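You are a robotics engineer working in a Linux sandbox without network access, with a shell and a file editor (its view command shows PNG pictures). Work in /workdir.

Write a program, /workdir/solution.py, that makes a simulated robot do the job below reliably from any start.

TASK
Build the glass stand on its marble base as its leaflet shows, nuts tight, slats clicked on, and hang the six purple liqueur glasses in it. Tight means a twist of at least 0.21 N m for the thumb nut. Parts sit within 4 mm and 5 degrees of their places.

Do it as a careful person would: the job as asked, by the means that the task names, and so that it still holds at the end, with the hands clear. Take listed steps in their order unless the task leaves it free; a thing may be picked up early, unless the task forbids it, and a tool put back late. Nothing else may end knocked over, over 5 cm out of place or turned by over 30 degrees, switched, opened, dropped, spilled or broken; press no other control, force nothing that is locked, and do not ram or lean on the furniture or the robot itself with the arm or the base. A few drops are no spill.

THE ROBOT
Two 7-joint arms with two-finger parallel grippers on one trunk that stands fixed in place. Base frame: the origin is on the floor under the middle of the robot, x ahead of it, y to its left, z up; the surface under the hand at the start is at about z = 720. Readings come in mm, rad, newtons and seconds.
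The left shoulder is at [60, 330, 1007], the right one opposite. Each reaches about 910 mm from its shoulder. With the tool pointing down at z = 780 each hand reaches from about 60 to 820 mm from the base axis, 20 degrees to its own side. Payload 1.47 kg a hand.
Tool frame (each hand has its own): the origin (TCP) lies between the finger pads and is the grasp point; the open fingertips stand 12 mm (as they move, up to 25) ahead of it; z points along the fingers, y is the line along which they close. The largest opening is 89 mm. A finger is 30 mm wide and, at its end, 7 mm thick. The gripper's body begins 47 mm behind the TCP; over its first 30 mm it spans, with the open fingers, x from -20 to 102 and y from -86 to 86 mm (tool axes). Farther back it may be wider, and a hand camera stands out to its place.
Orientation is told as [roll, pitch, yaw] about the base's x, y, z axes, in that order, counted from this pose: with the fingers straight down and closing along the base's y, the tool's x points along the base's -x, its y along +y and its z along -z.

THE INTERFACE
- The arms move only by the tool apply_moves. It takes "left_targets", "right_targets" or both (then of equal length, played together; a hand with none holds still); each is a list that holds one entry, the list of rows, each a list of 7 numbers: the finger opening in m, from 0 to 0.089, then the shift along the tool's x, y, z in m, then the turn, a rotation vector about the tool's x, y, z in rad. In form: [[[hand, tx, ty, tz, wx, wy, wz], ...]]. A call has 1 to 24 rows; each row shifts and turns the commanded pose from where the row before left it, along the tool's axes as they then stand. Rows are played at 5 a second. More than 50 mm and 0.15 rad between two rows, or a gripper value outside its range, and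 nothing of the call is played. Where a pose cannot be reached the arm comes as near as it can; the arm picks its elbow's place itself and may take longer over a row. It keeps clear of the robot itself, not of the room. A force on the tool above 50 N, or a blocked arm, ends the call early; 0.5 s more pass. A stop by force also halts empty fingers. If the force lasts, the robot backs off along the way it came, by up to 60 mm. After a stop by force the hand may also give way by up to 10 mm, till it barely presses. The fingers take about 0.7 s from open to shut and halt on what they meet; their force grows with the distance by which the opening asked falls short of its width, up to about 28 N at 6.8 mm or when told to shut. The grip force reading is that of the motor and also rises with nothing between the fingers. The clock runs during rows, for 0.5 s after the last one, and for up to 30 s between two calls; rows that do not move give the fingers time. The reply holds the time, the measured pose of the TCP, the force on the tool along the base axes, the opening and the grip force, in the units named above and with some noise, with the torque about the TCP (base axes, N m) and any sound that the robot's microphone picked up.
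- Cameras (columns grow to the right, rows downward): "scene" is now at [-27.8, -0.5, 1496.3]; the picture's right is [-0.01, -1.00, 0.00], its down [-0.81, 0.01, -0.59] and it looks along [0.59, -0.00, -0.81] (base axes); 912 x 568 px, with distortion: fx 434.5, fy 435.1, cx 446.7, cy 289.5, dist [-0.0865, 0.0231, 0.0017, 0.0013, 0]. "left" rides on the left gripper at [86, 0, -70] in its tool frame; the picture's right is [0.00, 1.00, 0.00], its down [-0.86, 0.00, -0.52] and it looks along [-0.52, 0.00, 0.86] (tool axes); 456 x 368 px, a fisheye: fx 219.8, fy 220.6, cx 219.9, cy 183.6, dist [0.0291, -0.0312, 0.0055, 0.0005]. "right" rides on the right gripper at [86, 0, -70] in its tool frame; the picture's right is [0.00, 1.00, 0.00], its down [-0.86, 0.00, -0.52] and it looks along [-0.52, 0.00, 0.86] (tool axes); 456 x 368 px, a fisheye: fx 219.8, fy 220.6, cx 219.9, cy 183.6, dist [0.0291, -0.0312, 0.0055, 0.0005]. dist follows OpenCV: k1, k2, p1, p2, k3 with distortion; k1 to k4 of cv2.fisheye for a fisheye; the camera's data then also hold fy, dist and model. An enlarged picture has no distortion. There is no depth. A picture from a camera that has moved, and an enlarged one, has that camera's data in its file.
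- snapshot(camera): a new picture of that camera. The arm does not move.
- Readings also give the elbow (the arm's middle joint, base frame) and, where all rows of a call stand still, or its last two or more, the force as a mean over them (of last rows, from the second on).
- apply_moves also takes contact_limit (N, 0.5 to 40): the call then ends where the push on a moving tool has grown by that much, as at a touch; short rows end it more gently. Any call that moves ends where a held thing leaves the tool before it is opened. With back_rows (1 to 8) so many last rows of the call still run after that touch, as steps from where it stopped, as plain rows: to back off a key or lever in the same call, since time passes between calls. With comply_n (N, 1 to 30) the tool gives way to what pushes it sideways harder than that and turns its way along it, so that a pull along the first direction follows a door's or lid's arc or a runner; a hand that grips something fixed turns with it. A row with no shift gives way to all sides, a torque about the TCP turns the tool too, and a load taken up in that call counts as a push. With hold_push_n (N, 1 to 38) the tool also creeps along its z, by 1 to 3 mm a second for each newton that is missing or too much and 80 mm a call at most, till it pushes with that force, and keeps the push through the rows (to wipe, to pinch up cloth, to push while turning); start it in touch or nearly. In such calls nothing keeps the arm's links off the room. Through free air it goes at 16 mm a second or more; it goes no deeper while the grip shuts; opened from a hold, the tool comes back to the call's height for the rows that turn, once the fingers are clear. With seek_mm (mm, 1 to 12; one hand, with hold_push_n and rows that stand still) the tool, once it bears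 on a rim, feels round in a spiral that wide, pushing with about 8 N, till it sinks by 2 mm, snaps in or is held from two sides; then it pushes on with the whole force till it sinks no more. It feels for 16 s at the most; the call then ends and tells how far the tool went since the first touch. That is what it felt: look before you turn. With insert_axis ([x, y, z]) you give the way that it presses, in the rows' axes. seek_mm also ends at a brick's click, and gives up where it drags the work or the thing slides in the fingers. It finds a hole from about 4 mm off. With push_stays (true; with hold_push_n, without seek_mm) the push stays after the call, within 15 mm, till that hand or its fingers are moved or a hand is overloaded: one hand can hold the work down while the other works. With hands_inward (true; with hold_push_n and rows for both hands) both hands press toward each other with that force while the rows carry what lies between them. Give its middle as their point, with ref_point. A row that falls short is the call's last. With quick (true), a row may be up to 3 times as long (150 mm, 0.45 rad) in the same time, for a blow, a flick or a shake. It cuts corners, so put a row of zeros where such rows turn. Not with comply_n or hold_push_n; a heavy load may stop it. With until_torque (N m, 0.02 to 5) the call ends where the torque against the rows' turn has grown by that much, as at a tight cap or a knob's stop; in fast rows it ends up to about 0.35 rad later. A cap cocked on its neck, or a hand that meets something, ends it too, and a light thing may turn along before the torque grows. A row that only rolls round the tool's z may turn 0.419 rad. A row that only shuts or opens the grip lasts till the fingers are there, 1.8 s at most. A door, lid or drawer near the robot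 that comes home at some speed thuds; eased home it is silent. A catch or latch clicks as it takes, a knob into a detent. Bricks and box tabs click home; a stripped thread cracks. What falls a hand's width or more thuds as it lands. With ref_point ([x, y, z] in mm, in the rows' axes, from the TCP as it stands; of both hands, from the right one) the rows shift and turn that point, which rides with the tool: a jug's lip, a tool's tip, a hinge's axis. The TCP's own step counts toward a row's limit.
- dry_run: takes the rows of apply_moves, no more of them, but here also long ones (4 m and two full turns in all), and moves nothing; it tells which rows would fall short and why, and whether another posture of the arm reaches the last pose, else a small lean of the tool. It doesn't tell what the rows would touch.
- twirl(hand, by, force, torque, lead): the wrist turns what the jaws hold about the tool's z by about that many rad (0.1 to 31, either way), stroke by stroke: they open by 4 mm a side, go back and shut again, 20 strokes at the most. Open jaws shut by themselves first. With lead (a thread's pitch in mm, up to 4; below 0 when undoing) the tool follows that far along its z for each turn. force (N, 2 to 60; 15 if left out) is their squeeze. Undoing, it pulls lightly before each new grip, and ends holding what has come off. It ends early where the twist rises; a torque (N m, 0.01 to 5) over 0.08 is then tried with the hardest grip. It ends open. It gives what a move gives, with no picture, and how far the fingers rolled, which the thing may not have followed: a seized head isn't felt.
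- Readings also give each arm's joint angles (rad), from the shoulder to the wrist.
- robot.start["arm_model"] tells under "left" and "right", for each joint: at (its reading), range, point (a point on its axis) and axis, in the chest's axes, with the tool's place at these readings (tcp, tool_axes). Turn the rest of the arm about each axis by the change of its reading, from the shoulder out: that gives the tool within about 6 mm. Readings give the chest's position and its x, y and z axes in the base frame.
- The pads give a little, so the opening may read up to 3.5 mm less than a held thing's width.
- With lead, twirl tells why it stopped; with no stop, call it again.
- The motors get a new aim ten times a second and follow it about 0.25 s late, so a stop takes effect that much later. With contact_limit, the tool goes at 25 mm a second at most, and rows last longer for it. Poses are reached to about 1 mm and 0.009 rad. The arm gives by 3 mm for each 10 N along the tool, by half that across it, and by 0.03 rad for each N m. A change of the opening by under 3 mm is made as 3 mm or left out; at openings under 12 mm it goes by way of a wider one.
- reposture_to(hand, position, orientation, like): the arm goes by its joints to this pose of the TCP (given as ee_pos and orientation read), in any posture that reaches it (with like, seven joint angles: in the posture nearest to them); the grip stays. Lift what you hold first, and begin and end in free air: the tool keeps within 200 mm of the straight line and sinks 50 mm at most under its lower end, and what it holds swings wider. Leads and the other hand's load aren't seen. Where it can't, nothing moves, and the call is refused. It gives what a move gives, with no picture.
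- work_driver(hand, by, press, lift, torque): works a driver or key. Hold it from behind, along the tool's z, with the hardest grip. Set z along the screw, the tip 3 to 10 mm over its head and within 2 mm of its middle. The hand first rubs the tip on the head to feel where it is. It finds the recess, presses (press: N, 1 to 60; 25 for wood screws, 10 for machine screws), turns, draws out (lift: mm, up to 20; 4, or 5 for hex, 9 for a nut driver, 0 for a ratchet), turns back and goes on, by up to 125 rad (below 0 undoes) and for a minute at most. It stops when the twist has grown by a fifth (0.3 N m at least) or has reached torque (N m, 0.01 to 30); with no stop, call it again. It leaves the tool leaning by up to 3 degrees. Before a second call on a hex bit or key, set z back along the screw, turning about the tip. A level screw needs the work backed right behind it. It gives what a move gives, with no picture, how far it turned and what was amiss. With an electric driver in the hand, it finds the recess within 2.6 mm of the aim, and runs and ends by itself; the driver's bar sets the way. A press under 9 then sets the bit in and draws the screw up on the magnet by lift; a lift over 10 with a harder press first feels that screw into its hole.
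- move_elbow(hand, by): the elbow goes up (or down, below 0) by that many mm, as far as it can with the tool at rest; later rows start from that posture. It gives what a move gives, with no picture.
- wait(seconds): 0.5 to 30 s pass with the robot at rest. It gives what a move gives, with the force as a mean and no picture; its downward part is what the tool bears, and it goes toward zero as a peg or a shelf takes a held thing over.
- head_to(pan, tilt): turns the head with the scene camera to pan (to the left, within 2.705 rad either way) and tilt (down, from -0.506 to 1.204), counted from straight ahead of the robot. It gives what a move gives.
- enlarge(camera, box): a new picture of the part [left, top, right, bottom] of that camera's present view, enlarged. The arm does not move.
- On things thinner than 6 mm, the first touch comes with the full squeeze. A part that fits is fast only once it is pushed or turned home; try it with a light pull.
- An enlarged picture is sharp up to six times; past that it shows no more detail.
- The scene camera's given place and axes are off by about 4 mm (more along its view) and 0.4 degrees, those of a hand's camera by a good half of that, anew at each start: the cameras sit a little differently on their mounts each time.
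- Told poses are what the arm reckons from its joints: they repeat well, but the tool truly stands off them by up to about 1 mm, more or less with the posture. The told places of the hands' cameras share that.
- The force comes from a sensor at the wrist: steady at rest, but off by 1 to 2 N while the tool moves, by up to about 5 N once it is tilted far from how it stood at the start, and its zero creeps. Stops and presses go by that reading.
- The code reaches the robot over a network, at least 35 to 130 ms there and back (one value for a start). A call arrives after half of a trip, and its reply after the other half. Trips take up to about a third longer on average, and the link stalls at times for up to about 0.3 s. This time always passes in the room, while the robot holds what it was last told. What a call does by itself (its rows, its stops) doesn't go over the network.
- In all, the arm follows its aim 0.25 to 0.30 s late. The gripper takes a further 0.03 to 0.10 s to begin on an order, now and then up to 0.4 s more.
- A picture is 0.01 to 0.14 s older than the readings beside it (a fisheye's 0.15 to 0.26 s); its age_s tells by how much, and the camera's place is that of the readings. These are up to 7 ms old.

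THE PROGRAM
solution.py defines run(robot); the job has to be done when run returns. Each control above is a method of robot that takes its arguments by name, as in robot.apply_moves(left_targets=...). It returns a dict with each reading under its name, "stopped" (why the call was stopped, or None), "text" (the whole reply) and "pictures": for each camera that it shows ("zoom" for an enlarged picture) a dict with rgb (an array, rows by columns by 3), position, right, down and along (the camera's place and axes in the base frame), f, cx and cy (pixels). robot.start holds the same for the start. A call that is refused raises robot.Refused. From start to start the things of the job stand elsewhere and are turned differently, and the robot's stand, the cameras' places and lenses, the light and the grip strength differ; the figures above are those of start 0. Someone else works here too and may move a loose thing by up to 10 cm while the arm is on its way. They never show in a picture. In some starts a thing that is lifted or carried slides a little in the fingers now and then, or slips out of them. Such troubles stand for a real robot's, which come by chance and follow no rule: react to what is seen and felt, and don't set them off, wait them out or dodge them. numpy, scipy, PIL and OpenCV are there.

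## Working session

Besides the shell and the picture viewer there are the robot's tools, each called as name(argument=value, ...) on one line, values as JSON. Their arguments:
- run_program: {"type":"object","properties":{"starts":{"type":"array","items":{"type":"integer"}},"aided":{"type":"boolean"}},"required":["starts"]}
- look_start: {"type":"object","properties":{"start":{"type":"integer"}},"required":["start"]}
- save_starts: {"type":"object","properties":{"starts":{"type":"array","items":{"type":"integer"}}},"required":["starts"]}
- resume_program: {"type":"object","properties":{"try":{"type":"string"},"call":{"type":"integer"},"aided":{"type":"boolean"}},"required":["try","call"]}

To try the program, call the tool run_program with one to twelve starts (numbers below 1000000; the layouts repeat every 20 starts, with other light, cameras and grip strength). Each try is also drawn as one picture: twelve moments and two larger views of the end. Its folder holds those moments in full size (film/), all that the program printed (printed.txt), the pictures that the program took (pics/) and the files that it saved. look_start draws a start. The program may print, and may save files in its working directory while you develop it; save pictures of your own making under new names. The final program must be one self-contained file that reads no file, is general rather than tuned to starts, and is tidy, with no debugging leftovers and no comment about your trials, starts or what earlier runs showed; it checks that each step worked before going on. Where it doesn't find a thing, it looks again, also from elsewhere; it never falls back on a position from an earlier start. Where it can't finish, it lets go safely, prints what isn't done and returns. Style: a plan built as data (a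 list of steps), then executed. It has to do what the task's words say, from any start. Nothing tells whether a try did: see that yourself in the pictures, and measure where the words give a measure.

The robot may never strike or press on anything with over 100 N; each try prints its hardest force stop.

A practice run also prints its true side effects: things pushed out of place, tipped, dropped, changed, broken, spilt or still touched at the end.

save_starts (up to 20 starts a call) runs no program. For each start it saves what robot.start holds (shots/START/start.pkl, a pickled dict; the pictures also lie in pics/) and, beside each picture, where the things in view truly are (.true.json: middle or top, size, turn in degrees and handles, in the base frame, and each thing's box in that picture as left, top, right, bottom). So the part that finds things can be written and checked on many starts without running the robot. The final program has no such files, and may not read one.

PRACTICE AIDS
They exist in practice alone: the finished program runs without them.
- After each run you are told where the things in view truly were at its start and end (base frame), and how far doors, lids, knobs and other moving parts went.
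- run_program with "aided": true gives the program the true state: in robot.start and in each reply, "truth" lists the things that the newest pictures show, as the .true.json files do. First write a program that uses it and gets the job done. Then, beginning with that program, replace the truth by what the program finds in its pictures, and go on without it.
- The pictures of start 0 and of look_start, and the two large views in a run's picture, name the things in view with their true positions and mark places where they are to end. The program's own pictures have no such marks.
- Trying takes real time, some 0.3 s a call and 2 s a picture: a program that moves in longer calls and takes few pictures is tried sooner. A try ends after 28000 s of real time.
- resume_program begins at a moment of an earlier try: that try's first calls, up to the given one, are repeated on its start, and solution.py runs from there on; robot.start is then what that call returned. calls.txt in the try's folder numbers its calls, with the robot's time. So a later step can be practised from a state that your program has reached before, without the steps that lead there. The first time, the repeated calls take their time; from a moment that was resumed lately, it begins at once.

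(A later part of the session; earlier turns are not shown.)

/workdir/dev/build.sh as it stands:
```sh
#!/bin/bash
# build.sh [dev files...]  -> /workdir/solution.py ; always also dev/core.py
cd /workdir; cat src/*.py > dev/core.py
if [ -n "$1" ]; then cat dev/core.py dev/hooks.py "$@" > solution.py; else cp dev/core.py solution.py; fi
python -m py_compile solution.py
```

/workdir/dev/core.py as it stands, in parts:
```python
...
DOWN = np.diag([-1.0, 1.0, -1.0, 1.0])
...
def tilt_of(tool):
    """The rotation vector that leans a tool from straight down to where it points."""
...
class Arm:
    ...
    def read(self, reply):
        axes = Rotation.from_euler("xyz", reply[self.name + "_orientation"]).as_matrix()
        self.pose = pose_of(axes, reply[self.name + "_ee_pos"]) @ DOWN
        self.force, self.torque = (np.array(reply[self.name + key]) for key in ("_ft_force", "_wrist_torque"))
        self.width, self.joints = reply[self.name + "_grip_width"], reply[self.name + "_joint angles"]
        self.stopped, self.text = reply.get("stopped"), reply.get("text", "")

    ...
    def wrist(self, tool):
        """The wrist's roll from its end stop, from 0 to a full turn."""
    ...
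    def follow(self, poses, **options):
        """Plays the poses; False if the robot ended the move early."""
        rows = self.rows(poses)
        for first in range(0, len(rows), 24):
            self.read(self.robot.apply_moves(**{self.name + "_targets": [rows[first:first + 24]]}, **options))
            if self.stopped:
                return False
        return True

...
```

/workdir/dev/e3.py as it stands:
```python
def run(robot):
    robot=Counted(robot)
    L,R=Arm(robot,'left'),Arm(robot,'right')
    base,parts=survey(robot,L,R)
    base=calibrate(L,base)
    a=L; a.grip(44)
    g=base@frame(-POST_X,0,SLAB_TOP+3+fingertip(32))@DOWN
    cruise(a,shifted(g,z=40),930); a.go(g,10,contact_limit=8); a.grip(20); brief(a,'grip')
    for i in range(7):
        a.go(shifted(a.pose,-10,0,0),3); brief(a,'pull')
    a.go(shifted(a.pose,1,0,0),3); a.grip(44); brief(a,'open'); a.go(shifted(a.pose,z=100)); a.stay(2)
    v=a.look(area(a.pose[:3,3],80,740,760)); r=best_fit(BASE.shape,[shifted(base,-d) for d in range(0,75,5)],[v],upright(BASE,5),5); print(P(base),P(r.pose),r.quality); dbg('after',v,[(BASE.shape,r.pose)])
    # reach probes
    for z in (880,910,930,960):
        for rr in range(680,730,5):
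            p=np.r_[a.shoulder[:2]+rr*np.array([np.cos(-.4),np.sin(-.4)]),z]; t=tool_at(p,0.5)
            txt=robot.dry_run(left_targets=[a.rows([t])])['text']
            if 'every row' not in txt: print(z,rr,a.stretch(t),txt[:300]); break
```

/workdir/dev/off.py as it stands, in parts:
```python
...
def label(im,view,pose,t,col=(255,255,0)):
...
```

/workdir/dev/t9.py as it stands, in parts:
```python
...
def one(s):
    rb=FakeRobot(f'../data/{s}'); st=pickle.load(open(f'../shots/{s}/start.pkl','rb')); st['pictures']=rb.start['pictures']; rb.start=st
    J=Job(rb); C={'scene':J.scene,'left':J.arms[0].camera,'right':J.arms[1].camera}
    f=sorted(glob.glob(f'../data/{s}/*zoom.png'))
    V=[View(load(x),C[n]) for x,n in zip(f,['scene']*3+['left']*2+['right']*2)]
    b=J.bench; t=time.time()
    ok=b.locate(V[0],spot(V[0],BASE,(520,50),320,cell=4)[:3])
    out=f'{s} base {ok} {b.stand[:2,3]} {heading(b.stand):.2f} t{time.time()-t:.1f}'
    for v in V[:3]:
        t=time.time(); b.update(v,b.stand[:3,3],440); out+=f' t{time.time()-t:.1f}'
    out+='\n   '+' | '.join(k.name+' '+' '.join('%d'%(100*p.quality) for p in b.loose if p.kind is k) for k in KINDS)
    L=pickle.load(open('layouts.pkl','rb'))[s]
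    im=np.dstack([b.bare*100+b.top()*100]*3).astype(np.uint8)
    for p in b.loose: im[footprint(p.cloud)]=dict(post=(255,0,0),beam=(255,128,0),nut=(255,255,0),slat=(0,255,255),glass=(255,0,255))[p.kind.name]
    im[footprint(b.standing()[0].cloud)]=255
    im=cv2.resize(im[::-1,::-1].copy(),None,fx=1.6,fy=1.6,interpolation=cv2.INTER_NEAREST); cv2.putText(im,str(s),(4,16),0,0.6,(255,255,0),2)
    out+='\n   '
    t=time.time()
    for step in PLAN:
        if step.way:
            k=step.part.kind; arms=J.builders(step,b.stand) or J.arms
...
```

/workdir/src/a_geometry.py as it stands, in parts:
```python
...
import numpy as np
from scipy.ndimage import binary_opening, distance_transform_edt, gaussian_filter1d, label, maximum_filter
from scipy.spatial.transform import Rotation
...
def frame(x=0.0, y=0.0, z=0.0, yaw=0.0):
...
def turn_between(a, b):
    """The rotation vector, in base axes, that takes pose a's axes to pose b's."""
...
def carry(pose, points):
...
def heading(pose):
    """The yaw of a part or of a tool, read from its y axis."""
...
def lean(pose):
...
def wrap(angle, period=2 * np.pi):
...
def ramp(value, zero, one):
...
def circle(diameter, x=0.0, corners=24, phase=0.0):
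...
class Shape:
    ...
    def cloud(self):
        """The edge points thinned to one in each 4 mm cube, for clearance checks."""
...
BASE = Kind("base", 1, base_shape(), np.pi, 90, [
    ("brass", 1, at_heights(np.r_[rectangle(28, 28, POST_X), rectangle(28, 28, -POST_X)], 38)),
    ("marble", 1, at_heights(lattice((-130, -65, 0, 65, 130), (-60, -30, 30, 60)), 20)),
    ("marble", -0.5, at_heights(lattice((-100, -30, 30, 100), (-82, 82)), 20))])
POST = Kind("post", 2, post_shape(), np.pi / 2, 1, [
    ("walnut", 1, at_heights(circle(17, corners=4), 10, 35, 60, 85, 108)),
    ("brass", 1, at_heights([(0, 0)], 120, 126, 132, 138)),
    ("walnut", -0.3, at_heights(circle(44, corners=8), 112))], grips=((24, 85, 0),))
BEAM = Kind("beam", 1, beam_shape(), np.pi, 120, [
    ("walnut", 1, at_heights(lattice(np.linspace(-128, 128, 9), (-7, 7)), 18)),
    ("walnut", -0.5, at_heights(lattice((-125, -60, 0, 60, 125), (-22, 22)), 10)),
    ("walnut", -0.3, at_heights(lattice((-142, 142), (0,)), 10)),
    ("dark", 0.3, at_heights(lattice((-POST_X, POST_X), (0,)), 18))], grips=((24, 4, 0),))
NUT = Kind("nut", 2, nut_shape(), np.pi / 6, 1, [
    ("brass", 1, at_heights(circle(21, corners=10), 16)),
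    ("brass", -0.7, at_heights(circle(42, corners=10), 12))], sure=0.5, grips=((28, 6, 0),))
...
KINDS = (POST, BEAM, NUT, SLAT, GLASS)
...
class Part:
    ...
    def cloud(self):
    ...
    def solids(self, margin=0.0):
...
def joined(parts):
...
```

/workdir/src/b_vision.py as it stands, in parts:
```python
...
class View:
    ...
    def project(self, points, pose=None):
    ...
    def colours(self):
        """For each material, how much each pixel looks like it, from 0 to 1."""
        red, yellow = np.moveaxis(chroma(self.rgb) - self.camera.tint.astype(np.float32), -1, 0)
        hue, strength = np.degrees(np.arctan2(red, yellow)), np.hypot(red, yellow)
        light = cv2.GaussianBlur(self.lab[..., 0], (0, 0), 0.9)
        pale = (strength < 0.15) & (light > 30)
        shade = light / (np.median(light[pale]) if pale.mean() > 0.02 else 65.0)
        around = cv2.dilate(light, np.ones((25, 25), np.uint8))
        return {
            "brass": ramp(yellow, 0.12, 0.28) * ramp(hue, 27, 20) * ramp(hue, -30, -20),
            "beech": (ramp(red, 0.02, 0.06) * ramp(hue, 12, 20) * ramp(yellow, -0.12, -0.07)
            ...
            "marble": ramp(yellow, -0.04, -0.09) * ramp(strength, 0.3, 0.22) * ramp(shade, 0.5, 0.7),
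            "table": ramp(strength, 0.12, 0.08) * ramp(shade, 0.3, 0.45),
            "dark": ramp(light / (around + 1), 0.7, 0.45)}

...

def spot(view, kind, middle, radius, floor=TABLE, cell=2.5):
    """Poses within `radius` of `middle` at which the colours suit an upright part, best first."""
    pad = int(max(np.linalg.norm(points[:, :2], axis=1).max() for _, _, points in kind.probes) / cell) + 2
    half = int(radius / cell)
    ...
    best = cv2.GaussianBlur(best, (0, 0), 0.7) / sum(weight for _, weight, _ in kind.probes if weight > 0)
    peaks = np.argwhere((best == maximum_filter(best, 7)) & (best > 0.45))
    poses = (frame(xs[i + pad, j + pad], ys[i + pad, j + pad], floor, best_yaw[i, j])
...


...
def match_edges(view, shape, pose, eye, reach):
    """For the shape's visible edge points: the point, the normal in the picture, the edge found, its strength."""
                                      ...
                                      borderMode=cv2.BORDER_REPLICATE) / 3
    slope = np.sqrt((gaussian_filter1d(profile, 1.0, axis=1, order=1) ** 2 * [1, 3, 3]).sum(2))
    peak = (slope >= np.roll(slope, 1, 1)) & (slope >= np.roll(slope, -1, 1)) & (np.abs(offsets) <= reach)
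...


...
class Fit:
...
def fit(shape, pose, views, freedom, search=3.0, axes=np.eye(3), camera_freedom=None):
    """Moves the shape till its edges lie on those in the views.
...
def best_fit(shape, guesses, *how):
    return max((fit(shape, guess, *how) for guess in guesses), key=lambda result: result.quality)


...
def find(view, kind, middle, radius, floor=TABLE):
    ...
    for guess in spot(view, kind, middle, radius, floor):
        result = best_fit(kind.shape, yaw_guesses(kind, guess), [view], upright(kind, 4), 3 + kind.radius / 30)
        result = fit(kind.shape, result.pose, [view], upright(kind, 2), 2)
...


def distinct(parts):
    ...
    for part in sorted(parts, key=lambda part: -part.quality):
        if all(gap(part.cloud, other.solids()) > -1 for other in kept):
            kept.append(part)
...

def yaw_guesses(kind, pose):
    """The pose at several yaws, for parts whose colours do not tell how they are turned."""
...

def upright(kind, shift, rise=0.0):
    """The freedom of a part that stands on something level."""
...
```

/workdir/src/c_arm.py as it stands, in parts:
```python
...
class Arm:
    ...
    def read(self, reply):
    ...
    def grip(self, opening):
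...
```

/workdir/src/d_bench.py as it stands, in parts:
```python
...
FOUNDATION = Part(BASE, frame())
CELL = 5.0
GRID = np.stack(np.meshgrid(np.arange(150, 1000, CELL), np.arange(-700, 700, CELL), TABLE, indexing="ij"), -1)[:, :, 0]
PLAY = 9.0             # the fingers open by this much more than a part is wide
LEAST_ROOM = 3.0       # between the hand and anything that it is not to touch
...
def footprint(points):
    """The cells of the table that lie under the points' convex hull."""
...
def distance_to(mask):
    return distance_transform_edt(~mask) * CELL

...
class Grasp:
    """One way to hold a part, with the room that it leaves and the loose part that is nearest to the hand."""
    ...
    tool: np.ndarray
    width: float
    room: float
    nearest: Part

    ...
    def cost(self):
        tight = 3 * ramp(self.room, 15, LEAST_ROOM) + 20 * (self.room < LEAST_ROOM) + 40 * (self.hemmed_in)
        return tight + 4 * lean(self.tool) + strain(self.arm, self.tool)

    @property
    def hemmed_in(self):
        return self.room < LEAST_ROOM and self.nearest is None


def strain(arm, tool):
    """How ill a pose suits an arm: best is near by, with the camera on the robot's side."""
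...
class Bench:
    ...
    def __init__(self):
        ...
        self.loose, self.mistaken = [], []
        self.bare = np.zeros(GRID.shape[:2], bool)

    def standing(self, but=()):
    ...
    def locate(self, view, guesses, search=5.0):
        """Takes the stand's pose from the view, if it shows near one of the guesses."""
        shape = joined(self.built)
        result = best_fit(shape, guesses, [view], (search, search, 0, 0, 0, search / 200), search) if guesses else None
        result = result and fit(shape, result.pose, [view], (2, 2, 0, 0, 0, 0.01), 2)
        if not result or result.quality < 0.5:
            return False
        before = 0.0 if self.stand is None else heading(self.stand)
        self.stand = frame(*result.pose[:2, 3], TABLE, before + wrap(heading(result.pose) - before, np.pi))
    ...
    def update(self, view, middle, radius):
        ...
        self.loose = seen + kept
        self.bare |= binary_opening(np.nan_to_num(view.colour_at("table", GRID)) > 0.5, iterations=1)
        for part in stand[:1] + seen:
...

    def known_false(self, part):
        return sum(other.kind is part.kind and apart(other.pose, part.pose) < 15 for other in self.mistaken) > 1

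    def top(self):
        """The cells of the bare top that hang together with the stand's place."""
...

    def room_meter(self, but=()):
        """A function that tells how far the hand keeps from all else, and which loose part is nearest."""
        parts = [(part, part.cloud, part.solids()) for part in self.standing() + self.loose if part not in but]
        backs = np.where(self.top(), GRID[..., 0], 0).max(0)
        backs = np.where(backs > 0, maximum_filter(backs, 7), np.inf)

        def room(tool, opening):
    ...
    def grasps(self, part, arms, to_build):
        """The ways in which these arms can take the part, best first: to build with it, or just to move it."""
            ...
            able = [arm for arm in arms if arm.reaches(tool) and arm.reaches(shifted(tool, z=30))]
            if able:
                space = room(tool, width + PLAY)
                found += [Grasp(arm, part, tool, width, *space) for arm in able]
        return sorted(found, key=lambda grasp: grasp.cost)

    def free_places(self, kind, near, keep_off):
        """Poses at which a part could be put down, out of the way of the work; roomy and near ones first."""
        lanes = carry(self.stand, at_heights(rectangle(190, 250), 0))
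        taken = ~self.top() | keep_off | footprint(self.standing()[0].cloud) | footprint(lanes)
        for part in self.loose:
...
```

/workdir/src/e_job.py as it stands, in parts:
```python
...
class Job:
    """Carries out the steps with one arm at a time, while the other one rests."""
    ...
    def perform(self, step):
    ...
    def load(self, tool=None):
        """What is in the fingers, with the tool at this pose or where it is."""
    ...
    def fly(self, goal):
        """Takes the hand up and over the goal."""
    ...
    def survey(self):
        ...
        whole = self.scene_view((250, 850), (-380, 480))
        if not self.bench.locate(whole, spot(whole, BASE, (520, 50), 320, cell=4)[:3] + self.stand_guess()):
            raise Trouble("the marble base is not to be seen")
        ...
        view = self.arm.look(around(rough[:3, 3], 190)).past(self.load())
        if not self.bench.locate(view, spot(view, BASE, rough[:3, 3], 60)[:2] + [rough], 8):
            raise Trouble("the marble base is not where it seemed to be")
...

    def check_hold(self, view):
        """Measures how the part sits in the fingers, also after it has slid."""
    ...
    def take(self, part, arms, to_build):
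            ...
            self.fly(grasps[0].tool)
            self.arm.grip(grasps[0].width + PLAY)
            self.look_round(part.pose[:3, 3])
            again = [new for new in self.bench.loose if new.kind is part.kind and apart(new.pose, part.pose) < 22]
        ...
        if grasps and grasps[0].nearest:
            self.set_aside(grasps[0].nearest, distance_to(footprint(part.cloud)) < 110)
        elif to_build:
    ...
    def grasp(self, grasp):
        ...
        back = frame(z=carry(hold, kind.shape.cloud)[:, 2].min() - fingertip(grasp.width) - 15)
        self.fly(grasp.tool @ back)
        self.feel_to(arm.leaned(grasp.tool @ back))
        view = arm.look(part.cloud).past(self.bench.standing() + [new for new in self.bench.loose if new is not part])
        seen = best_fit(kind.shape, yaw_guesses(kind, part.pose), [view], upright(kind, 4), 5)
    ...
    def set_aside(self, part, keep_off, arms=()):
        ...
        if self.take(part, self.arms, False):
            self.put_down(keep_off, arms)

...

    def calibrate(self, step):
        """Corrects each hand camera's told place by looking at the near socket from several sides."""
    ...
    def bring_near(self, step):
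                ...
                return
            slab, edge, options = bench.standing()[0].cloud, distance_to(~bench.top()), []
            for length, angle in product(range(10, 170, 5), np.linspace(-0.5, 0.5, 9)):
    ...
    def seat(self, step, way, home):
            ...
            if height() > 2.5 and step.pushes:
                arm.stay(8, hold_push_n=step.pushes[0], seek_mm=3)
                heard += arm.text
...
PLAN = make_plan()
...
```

View /workdir/view/a.png

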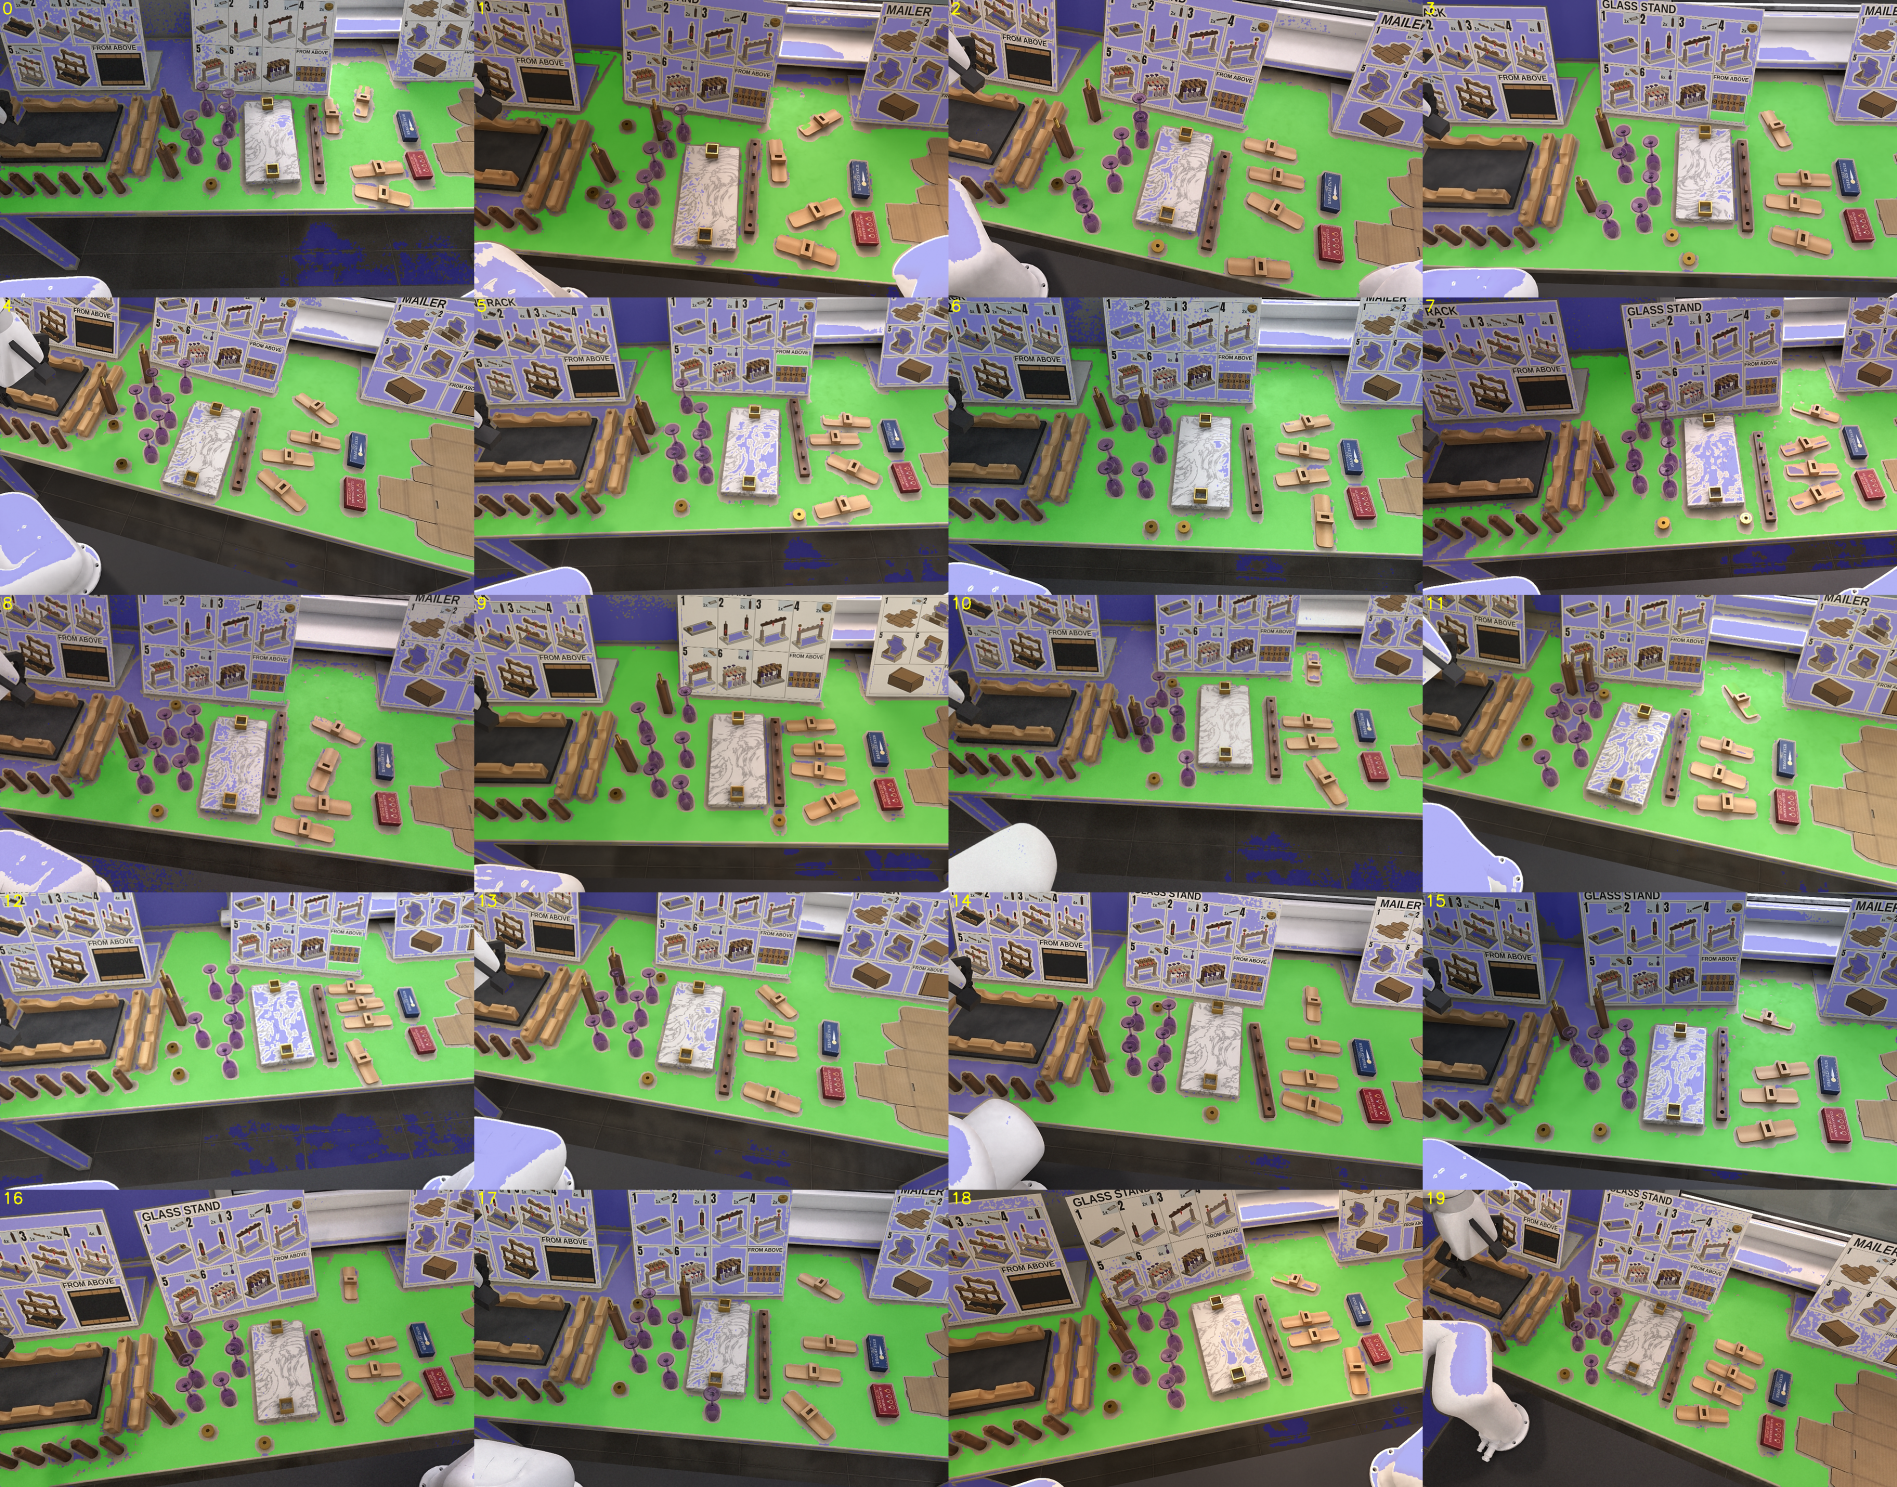

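```bash
cd /workdir && cat > dev/ed.py <<'E'
class Ed:
    def __init__(s,p): s.p='/workdir/src/'+p; s.s=open(s.p).read()
    def rep(s,a,b):
        assert s.s.count(a)==1,(s.s.count(a),a); s.s=s.s.replace(a,b); s.save(); return s
    def between(s,a,b,new):
        i=s.s.index(a); j=s.s.index(b,i+1) if b else len(s.s); s.s=s.s[:i]+new+s.s[j:]; s.save(); return s
    def save(s): open(s.p,'w').write(s.s)
A,B,C,D,E=[Ed(f) for f in ('a_geometry.py','b_vision.py','c_arm.py','d_bench.py','e_job.py')]
E
cd dev && python - <<'X'
from ed import *
A.rep('from scipy.ndimage import binary_opening, distance_transform_edt, gaussian_filter1d, label, maximum_filter','from scipy import ndimage')
A.rep('grips=((24, 4, 0),))','grips=((24, 4, 0), (24, 12, 0)))')
B.rep('maximum_filter(best, 7)','ndimage.maximum_filter(best, 7)').rep('np.sqrt((gaussian_filter1d(','np.sqrt((ndimage.gaussian_filter1d(')
B.rep('''        around = cv2.dilate(light, np.ones((25, 25), np.uint8))
''','''        brightest = cv2.dilate(light, np.ones((25, 25), np.uint8))
        contrast = cv2.morphologyEx(light, cv2.MORPH_GRADIENT, np.ones((5, 5), np.uint8)) / (light + 20)
''').rep('''ramp(light / (around + 1), 0.7, 0.45)''','''ramp(light / (brightest + 1), 0.7, 0.45)''')
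B.rep('''            "table": ramp(strength, 0.12, 0.08) * ramp(shade, 0.3, 0.45),
''','''            "table": ((strength < 0.11) & (shade > 0.35) | (light > 93)) & (contrast < 0.06),
''')
B.rep('''

def spot(''','''
    def bare_top(self, points, seeds):
        """Which of the points show plain table that stretches, with no edge between, to some of the seeds."""
        regions = ndimage.label(ndimage.binary_opening(self.colours["table"], iterations=2))[0]
        u, v = np.moveaxis(np.round(self.project(points)).clip(-1, self.size).astype(int) + 1, -1, 0)
        regions = np.pad(regions, 1)[v, u]
        return (regions > 0) & (np.bincount(regions[seeds], minlength=regions.max() + 1) > 10)[regions]


def spot(''')
B.rep('other.solids()) > -1 for','other.solids()) > 0.5 for')
D.rep('return distance_transform_edt(','return ndimage.distance_transform_edt(')
D.between('        self.bare |= binary_opening','    def known_false','''        under = distance_to(np.any([footprint(part.cloud) for part in stand[:1] + self.loose], axis=0)) < 15
        self.bare |= under | view.bare_top(GRID, under)

''')
D.between('    def top(self)','    def room_meter','')
D.rep('''        backs = np.where(self.top(), GRID[..., 0], 0).max(0)
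        backs = np.where(backs > 0, maximum_filter(backs, 7), np.inf)
''','''        backs = ndimage.grey_closing(np.where(self.bare, GRID[..., 0], 0).max(0), 15) + CELL
''')
D.rep('taken = ~self.top() |','taken = ~self.bare |')
D.rep('''    width: float
    room: float''','''    width: float
    play: float
    room: float''')
D.rep('''        tight = 3 * ramp(self.room, 15, LEAST_ROOM) + 20 * (self.room < LEAST_ROOM) + 40 * (self.hemmed_in)
        return tight + 4 * lean(self.tool) + strain(self.arm, self.tool)

    @property
    def hemmed_in(self):
        return self.room < LEAST_ROOM and self.nearest is None
''','''        blocked = 0 if self.room >= LEAST_ROOM else 20 if self.nearest else 60
        tight = 3 * ramp(self.room, 15, LEAST_ROOM) + 0.3 * (PLAY - self.play)
        return blocked + tight + 4 * lean(self.tool) + strain(self.arm, self.tool)
''')
D.rep('''            if able:
                space = room(tool, width + PLAY)
                found += [Grasp(arm, part, tool, width, *space) for arm in able]
''','''            for play in (PLAY, PLAY - 4) if able else ():
                space = room(tool, width + play)
                found += [Grasp(arm, part, tool, width, play, *space) for arm in able]
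                if space[0] > 2 * LEAST_ROOM:
                    break
''')
D.rep('''        shape = joined(self.built)
        result = best_fit(shape, guesses, [view], (search, search, 0, 0, 0, search / 200), search) if guesses else None
        result = result and fit(shape, result.pose, [view], (2, 2, 0, 0, 0, 0.01), 2)
        if not result or result.quality < 0.5:
            return False
''','''        shape = joined(self.built)
        rough = [fit(shape, guess, [view], (search, search, 0, 0, 0, search / 200), search).pose for guess in guesses]
        result = best_fit(shape, rough, [view], (2, 2, 0, 0, 0, 0.01), 2)
        if result.quality < 0.55:
            return False
''')
B.rep('''    return max((fit(shape, guess, *how) for guess in guesses), key=lambda result: result.quality)''',
'''    return max((fit(shape, guess, *how) for guess in guesses), key=lambda result: result.quality, default=Fit(None, 0))''')
B.between('def yaw_guesses','def upright','''def variants(kind, pose):
    """The pose and those near it that the part's colours do not tell from it."""
    if kind in (BASE, BEAM):
        return [pose @ frame(x) for x in (0, -12, 12, -24, 24)]
    count = {POST: 6, NUT: 3}.get(kind, 1)
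    return [pose @ frame(yaw=wrap(kind.period * i / count, kind.period)) for i in range(count)]


def stand_guesses(view, middle, radius):
    return [pose for guess in spot(view, BASE, middle, radius)[:2] for pose in variants(BASE, guess)]


''')
B.rep('yaw_guesses(kind, guess)','variants(kind, guess)')
E.s=E.s.replace('yaw_guesses','variants').replace('bench.top()','bench.bare')
E.rep('spot(whole, BASE, (520, 50), 320, cell=4)[:3] +','stand_guesses(whole, (520, 50), 280) +')
E.rep('spot(view, BASE, rough[:3, 3], 60)[:2] + [rough]','stand_guesses(view, rough[:3, 3], 60) + [rough]')
E.rep('''            self.arm.grip(grasps[0].width + PLAY)
''','')
E.rep('''        self.fly(grasp.tool @ back)
''','''        self.fly(grasp.tool @ back)
        arm.grip(grasp.width + grasp.play)
''')
X
cd /workdir && dev/build.sh && cd dev && sed -i 's/spot(V\[0\],BASE,(520,50),320,cell=4)\[:3\]/stand_guesses(V[0],(520,50),280)/; s/b.bare\*100+b.top()\*100/b.bare*160/' t9.py && time OMP_NUM_THREADS=1 python t9.py
```

```text
0 base True [565.   -4.1] 0.05 t0.3 t1.6 t1.8 t1.4
   post 90 84 | beam 91 | nut 89 69 | slat 92 92 90 85 | glass 95 94 78 78 89 88
   (FAR)pL15 pL-98!fixed bR20 (FAR)nL4 nL-51!fixed sR49 sR27 sR68 sR52 gR25 gL3 gL14 gL33 gL21 gL66  t2.1
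1 base True [387.5  71.6] 0.03 t0.3 t1.6 t1.7 t1.5
   post 74 83 | beam 90 | nut 89 96 | slat 82 79 76 76 | glass 92 92 91 90 87 97
   pL13 pL43 bR8 nL36 nL24 sR54 sR33 sR68 sR68 gL16 gL19 gL15 gL14 gL20 gL75  t2.0
2 base True [420.5  78.4] 0.00 t0.3 t1.5 t1.6 t1.5
   post 90 83 | beam 94 | nut 97 80 | slat 93 93 92 80 | glass 94 93 92 91 83 83
   pL58 pL64 bR6 nL4 nL0!fixed sR68 sR45 sR40 sR68 gL11 gL32 gL16 gL21 gL34 gL78  t1.7
3 base True [466.6 -37.8] 0.00 t0.3 t1.6 t1.7 t1.7
   post 90 91 | beam 90 | nut 85 80 | slat 93 91 90 89 | glass 94 92 92 91 90 89
   pL20 pL39 bR4 nR28 nL4 sR67 sR50 sR34 sR68 gL18 gL21 gL15 gL25 gL69 gL110  t1.7
4 base True [464.3 143.7] -0.02 t0.3 t1.6 t1.6 t1.6
   post 86 79 | beam 94 | nut 96 95 | slat 93 92 92 88 | glass 99 97 96 88 87 87
   pL41 pL42 bL9 nL8 nL4 sR37 sR36 sR54 sR68 gL23 gL11 gL6 gL18 gL21 gL57  t2.1
5 base True [516.9 -23.9] -0.10 t0.3 t1.3 t1.4 t1.2
   post 85 81 | beam 93 | nut 92 89 | slat 95 94 93 92 | glass 96 89 81 81 87 87
   pL22 pL44 bR7 nR24 nL12 sR47 sR28 sR68 sR68 gL9 gL18 gL18 gL36 gL57 gL61  t1.7
6 base True [487.   32.5] -0.01 t0.3 t1.4 t1.6 t1.6
   post 84 85 | beam 94 | nut 91 88 | slat 96 93 90 85 | glass 98 97 93 93 91 86
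   pL15 pL18 bR22 nL7 nL21 sR37 sR41 sR68 sR68 gL17 gL18 gL15 gL30 gL74 gL120  t1.7
7 base True [485.5 -50.8] 0.00 t0.3 t1.6 t1.4 t1.3
   post 87 87 | beam 93 | nut 79 | slat 91 84 80 79 | glass 98 94 92 91 88 88
   pL25 pL17 bR24 nL16 nut:none sR30 sR35 sR58 sR68 gL17 gL14 gL18 gL46 gL37 gL66  t2.1
8 base True [453.4  70. ] 0.02 t0.3 t1.7 t1.8 t1.8
   post 88 81 | beam 91 | nut 91 86 | slat 99 94 90 85 | glass 99 94 94 92 90 86
   pL16 pL25 bR4 nL4 nL-103!fixed sR31 sR25 sR48 sR68 gL17 gL15 gL18 gL15 gL48 gL78  t2.4
9 base True [489.7  11.5] 0.00 t0.2 t1.5 t1.7 t1.4
   post 78 90 | beam 65 | nut 91 96 | slat 98 97 88 78 | glass 99 98 97 93 89 87
   pL25 pL25 bR4 nR27 nL22 sR28 sR33 sR68 sR68 gL22 gL18 gL32 gL45 gL68 gL132  t1.6
10 base True [599.3 -24.1] 0.03 t0.3 t1.5 t1.6 t1.5
   post 80 68 | beam 92 | nut 95 90 | slat 94 92 91 80 | glass 93 92 89 87 83 79
   (FAR)pL15 pL2!glass bR7 (FAR)nL11 nL-135!fixed sR32 sR68 sR68 (MOVE)sR-6!fixed gR27 gR10 gL17 gL17 gL75 gL-23!fixed  t1.6
11 base True [456.3 130.5] -0.09 t0.3 t1.7 t1.8 t1.8
   post 86 76 | beam 90 | nut 98 96 | slat 92 91 85 71 | glass 96 94 93 93 90 90
   pL14 pL25 bL15 nL4 nL13 sR31 sR68 sR68 sR68 gL18 gL19 gL25 gL44 gL30 gL61  t1.8
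12 base True [579.  -29.6] 0.07 t0.3 t1.6 t1.7 t1.3
   post 79 72 | beam 92 | nut 94 90 | slat 96 95 90 89 | glass 95 93 85 80 99 98
   (FAR)pL28 pL37 bR22 (FAR)nL28 nL4 sR47 sR25 sR25 sR68 gR13 gL20 gL18 gL29 gL51 gL81  t1.7
13 base True [541.2 122. ] 0.04 t0.3 t1.7 t1.7 t1.7
   post 77 76 | beam 94 | nut 92 91 | slat 95 93 92 86 | glass 98 95 95 94 91 86
   pL12 pL12 bL8 nL14 nL12 sL25 sR68 sR68 sR67 gL20 gL18 gL16 gL30 gL29 gL120  t1.5
14 base True [493.1  -6. ] -0.02 t0.3 t1.7 t1.5 t1.6
   post 82 78 | beam 92 | nut 89 85 | slat 94 92 90 88 | glass 92 90 86 81 80 82
   pL25 pL25 bR22 nL3 nR0!fixed sR26 sR58 sR64 sR68 gL18 gL17 gL18 gL32 gL28 gL80  t2.1
15 base True [429.9  23.8] 0.02 t0.3 t1.6 t1.6 t1.7
   post 89 76 | beam 87 | nut 91 85 | slat 93 92 91 82 | glass 98 94 91 89 88 81
   pL21 pL-176!fixed bR15 nL16 nL52 sR46 sR30 sR68 sR68 gL17 gL17 gL18 gL17 gL57 gL111  t2.2
16 base True [423.1 -20. ] 0.01 t0.3 t1.5 t1.6 t1.3
   post 83 80 | beam 88 | nut 83 81 | slat 94 94 90 89 | glass 94 88 84 97 90 84
   pL17 pL13 bR11 nL18 nL4 sR34 sR68 sR68 sR68 gL14 gL15 gL19 gL30 gL62 gL87  t2.0
17 base True [504.   52.1] -0.00 t0.3 t1.7 t1.8 t1.8
   post 85 80 | beam 77 | nut 91 89 | slat 96 92 91 88 | glass 98 98 96 96 90 90
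   pL35 pL-90!fixed bR16 nL4 nL-62!fixed sR47 sR58 sR68 sR68 gL34 gL18 gL14 gL30 gL30 gL68  t2.1
18 base True [484.3 -10.7] 0.11 t0.3 t1.6 t1.7 t1.0
   post 81 79 | beam 85 | nut 94 93 | slat 96 95 91 72 | glass 97 96 94 89 87 85
   pL25 pL24 bR9 nL18 nL5 sR25 sR68 sR68 sR68 gL20 gL18 gL14 gL27 gL71 gL120  t1.8
19 base True [457.1  88. ] -0.02 t0.3 t1.6 t1.7 t1.7
   post 84 73 | beam 91 | nut 85 62 | slat 92 89 89 76 | glass 96 95 95 95 93 90
   pL14 pL32 bR13 nL8 nL0!glass sR36 sR27 sR46 sR68 gL20 gL14 gL15 gL18 gL46 gL32  t2.6

real	1m18.116s
user	2m21.031s
sys	0m0.580s
```

View /workdir/view/a.png

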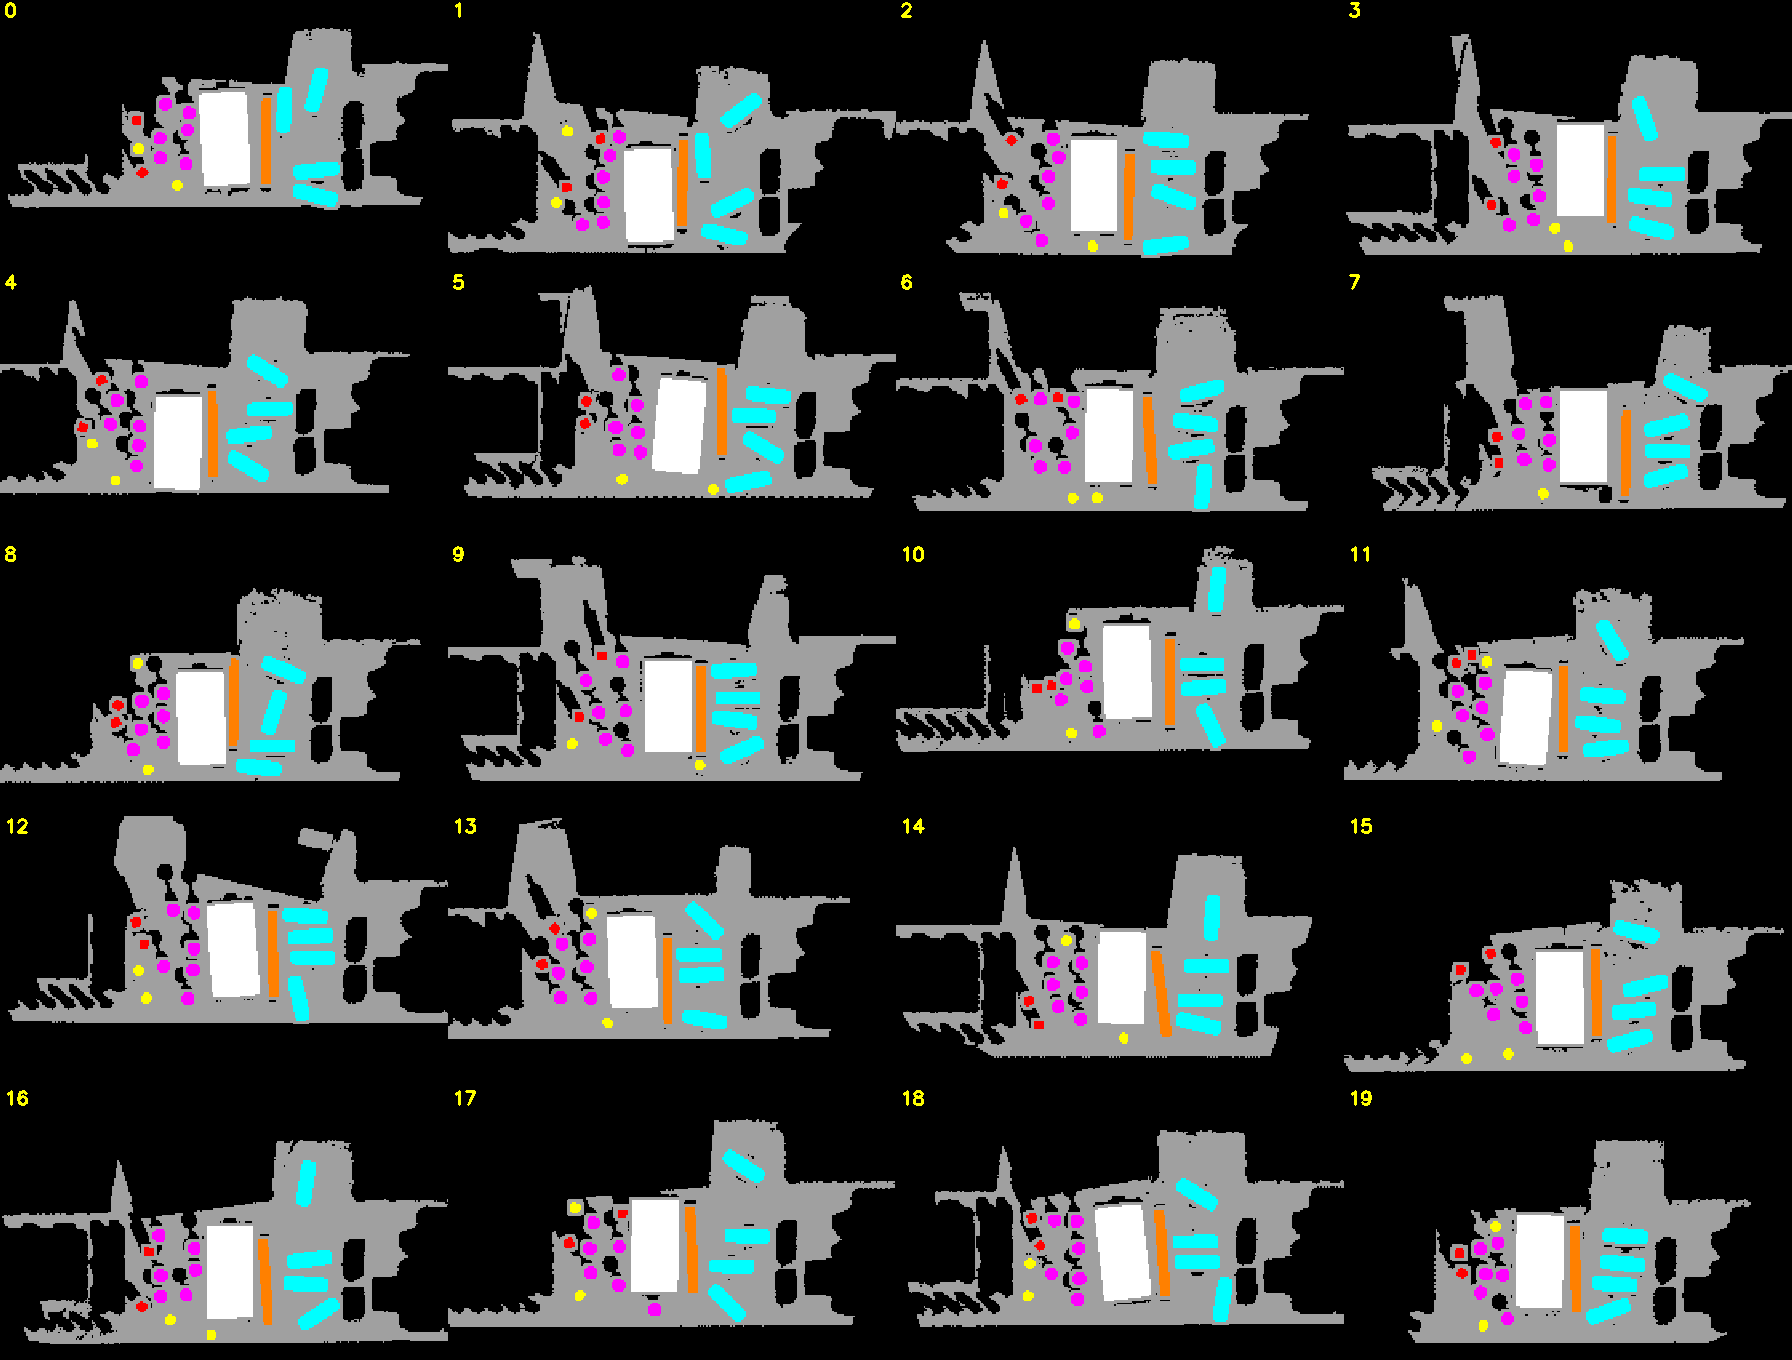

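```bash
cd /workdir/dev && df -h . | tail -1 && python - <<'X'
from ed import *
if 'self.depth' not in D.s:
    D.rep('''        backs = ndimage.grey_closing(np.where(self.bare, GRID[..., 0], 0).max(0), 15) + CELL
''','''        backs = ndimage.grey_closing(np.where(self.bare, GRID[..., 0], self.depth).max(0), 15) + CELL
''')
    D.rep('''        self.bare = np.zeros(GRID.shape[:2], bool)
''','''        self.bare, self.depth = np.zeros(GRID.shape[:2], bool), 0.0
''')
    D.rep('''        self.bare |= under | view.bare_top(GRID, under)
''','''        self.bare |= under | view.bare_top(GRID, under)
        self.depth = max(self.depth, stand[0].cloud[:, 0].max() + 10)
''')
X
cat > hooks.py <<'E'

# ---- dev hooks
import time as _time, os as _os, sys as _sys, pickle as _pickle, traceback as _tb
from PIL import Image as _Image
np.set_printoptions(precision=2,suppress=True,linewidth=170)
_N=[0]; _T0=_time.time()
def dbg(tag,view,items=()):
    im=view.rgb.copy()
    for shape,pose in items:
        if pose is None: continue
        pts=match_edges(view,shape,pose,view.pose,3)[0]
        for u in view.project(carry(pose,pts)): cv2.circle(im,tuple(np.round(u*16).astype(int)),8,(0,255,0),-1,cv2.LINE_AA,4)
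    _N[0]+=1; cv2.putText(im,'%d %s'%(_N[0],tag),(4,26),0,0.45,(255,255,0),1,cv2.LINE_AA)
    _Image.fromarray(im).save('d%03d_%s.jpg'%(_N[0],tag.split()[0]),quality=85); return _N[0]
def P(p): return 'None' if p is None else '(%.1f %.1f %.1f | %.3f %.3f %.3f)'%(*p[:3,3],*(tilt_of(p if p[2,2]<0 else p@DOWN)[:2]),heading(p))
def extra(t): return ' '.join(l for l in t.split('\n') if not l.startswith(('left_','right_','time_s','chest','head','left joints','right joints','stopped in')))
class Counted:
    def __init__(s,r,n=0): s.r=r; s.n=n; s.start=r.start; s.Refused=r.Refused; s.t=0
    def __getattr__(s,k):
        if k.startswith('__') or k=='r': raise AttributeError(k)
        f=getattr(s.r,k)
        def call(**a):
            s.n+=1; r=f(**a); s.t=r.get('time_s',s.t)
            h=a.get('hand') or ('left' if 'left_targets' in a else 'right' if 'right_targets' in a else None)
            if h and (r.get('stopped') or extra(r['text']).strip() or 'hold_push_n' in a or k!='apply_moves'):
                print('      #%d %s'%(s.n,k),{x:y for x,y in a.items() if 'targets' not in x and x not in('hand','like')},r[h+'_ee_pos'],'F',r[h+'_ft_force'],'w',r[h+'_grip_width'],'|',(r.get('stopped') or '')[:110],'|',extra(r['text'])[:200])
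            return r
        return call
def _ids():
    d={'kind:'+k.name:k for k in KINDS+(BASE,)}; d['found']=FOUNDATION
    for st in PLAN:
        if st.part is not None and not any(v is st.part for v in d.values()): d['part:'+st.name]=st.part
    for n in ('Job','Arm','Camera','Bench','Part'): d['class:'+n]=globals()[n]
    return d
def save_state(job,name):
    ids={id(v):k for k,v in _ids().items()}; ids[id(job.robot)]='robot'
    for c in [job.scene]+[a.camera for a in job.arms]: c.lens={k:v for k,v in c.lens.items() if k!='rgb'}
    class K(_pickle.Pickler):
        def persistent_id(s,o): return ids.get(id(o))
    with open(name,'wb') as f: K(f).dump((job.robot.n,job))
def load_state(robot,name):
    ids=_ids(); ids['robot']=robot
    class U(_pickle.Unpickler):
        def persistent_load(s,k): return ids[k]
    robot.n,job=U(open(name,'rb')).load(); return job
_fit=fit; _last={}
def fit(shape,pose,views,*a,**k):
    r=_fit(shape,pose,views,*a,**k); r.args=(shape,views); _last['fit']=r; return r
_best=best_fit
def best_fit(*a):
    r=_best(*a); _last['fit']=r; return r
def _wrap(cls,name,after,before=None):
    f=getattr(cls,name)
    def g(self,*a,**k):
        pre=before(self,*a) if before else None
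        try: r=f(self,*a,**k)
        except Trouble as e: after(self,a,e,pre); raise
        after(self,a,r,pre); return r
    setattr(cls,name,g)
def _lastdbg(tag):
    r=_last['fit']
    if not hasattr(r,'args'): return 'no fit'
    return 'q%.2f d%s'%(r.quality,[dbg(tag+' q%.2f'%r.quality,v,[(r.args[0],r.pose)]) for v in r.args[1]])
_wrap(Bench,'locate',lambda s,a,r,pre:print('   locate',r,P(pre),'->',P(s.stand),_lastdbg('locate')),lambda s,*a:s.stand)
_wrap(Bench,'update',lambda s,a,r,pre:print('   update d%d'%dbg('update',a[0],[(p.kind.shape,p.pose) for p in s.loose]),' '.join('%s(%.0f,%.0f)%d%s'%(p.kind.name[0],*p.pose[:2,3],100*p.quality,'' if p in pre else '*') for p in sorted(s.loose,key=lambda p:p.kind.name))),lambda s,*a:list(s.loose))
_wrap(Job,'check_hold',lambda s,a,r,pre:print('   hold',r or '',P(pre),'->',P(s.held.pose),'q%.2f d%d'%(s.held.quality,dbg('hold',a[0],[(s.held.kind.shape,s.arm.pose@s.held.pose)]))),lambda s,*a:s.held.pose)
_wrap(Job,'aim',lambda s,a,r,pre:print('   aim',r or '',P(pre),'->',P(s.bench.stand),_lastdbg('aim')),lambda s,*a:s.bench.stand)
_wrap(Job,'measure',lambda s,a,r,pre:print('   measure',P(s.bench.stand@a[0].pose),'->',P(r.pose),_lastdbg('measure')))
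_wrap(Job,'grasp',lambda s,a,r,pre:print('   grasped',r,'w',s.arm.width),lambda s,g:print('   grasp',g.arm.name,g.part.kind.name,P(g.part.pose),'tool',P(g.tool),'room %.1f play %d wrist %.2f'%(g.room,g.play,g.arm.wrist(g.tool))))
_wrap(Job,'seat',lambda s,a,r,pre:print('   seated',r or '',P(s.arm.pose),'home',P(a[2])))
_wrap(Job,'set_aside',lambda s,a,r,pre:None,lambda s,p,*a:print('   SET ASIDE',p.kind.name,P(p.pose)))
_wrap(Job,'put_down',lambda s,a,r,pre:print('   put down',r or '',P(s.arm.pose)))
_wrap(Job,'search',lambda s,a,r,pre:None,lambda s,k:print('   SEARCH',k.name))
_wrap(Job,'drag',lambda s,a,r,pre:None,lambda s,k:print('   DRAG',k))
_wrap(Job,'calibrate',lambda s,a,r,pre:print('   cal',P(s.bench.stand),_lastdbg('cal'),[(x.camera.correction[:3,3],turn_between(np.eye(4),x.camera.correction)*1000) for x in s.arms]))
for _st in PLAN: _st.action=getattr(Job,_st.action.__name__)
def _before(job,step):
    i=PLAN.index(step); print('STEP %d %s  call %d t %.0f real %.0f'%(i,step.name,job.robot.n,job.robot.t,_time.time()-_T0),flush=True)
    save_state(job,'ck%02d.pkl'%i)
_wrap(Job,'perform',lambda s,a,r,pre:None,_before)
_run=run
RESUME=None; UNTIL=None
def run(robot):
    robot=Counted(robot)
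    if RESUME:
        job=load_state(robot,'/workdir/runs/%s/ck%02d.pkl'%RESUME)
        for step in PLAN[RESUME[1]:UNTIL]: job.perform(step)
    elif UNTIL:
        job=Job(robot)
        for step in PLAN[:UNTIL]: job.perform(step)
    else: _run(robot)
    print('END call %d t %.0f real %.0f'%(robot.n,robot.t,_time.time()-_T0))
E
echo "" > none.py; echo "UNTIL=6" > u6.py; cd /workdir; dev/build.sh dev/u6.py; python -c "import solution"
```

```text
/dev/vda        252G  1.9G   80G   3% /
```

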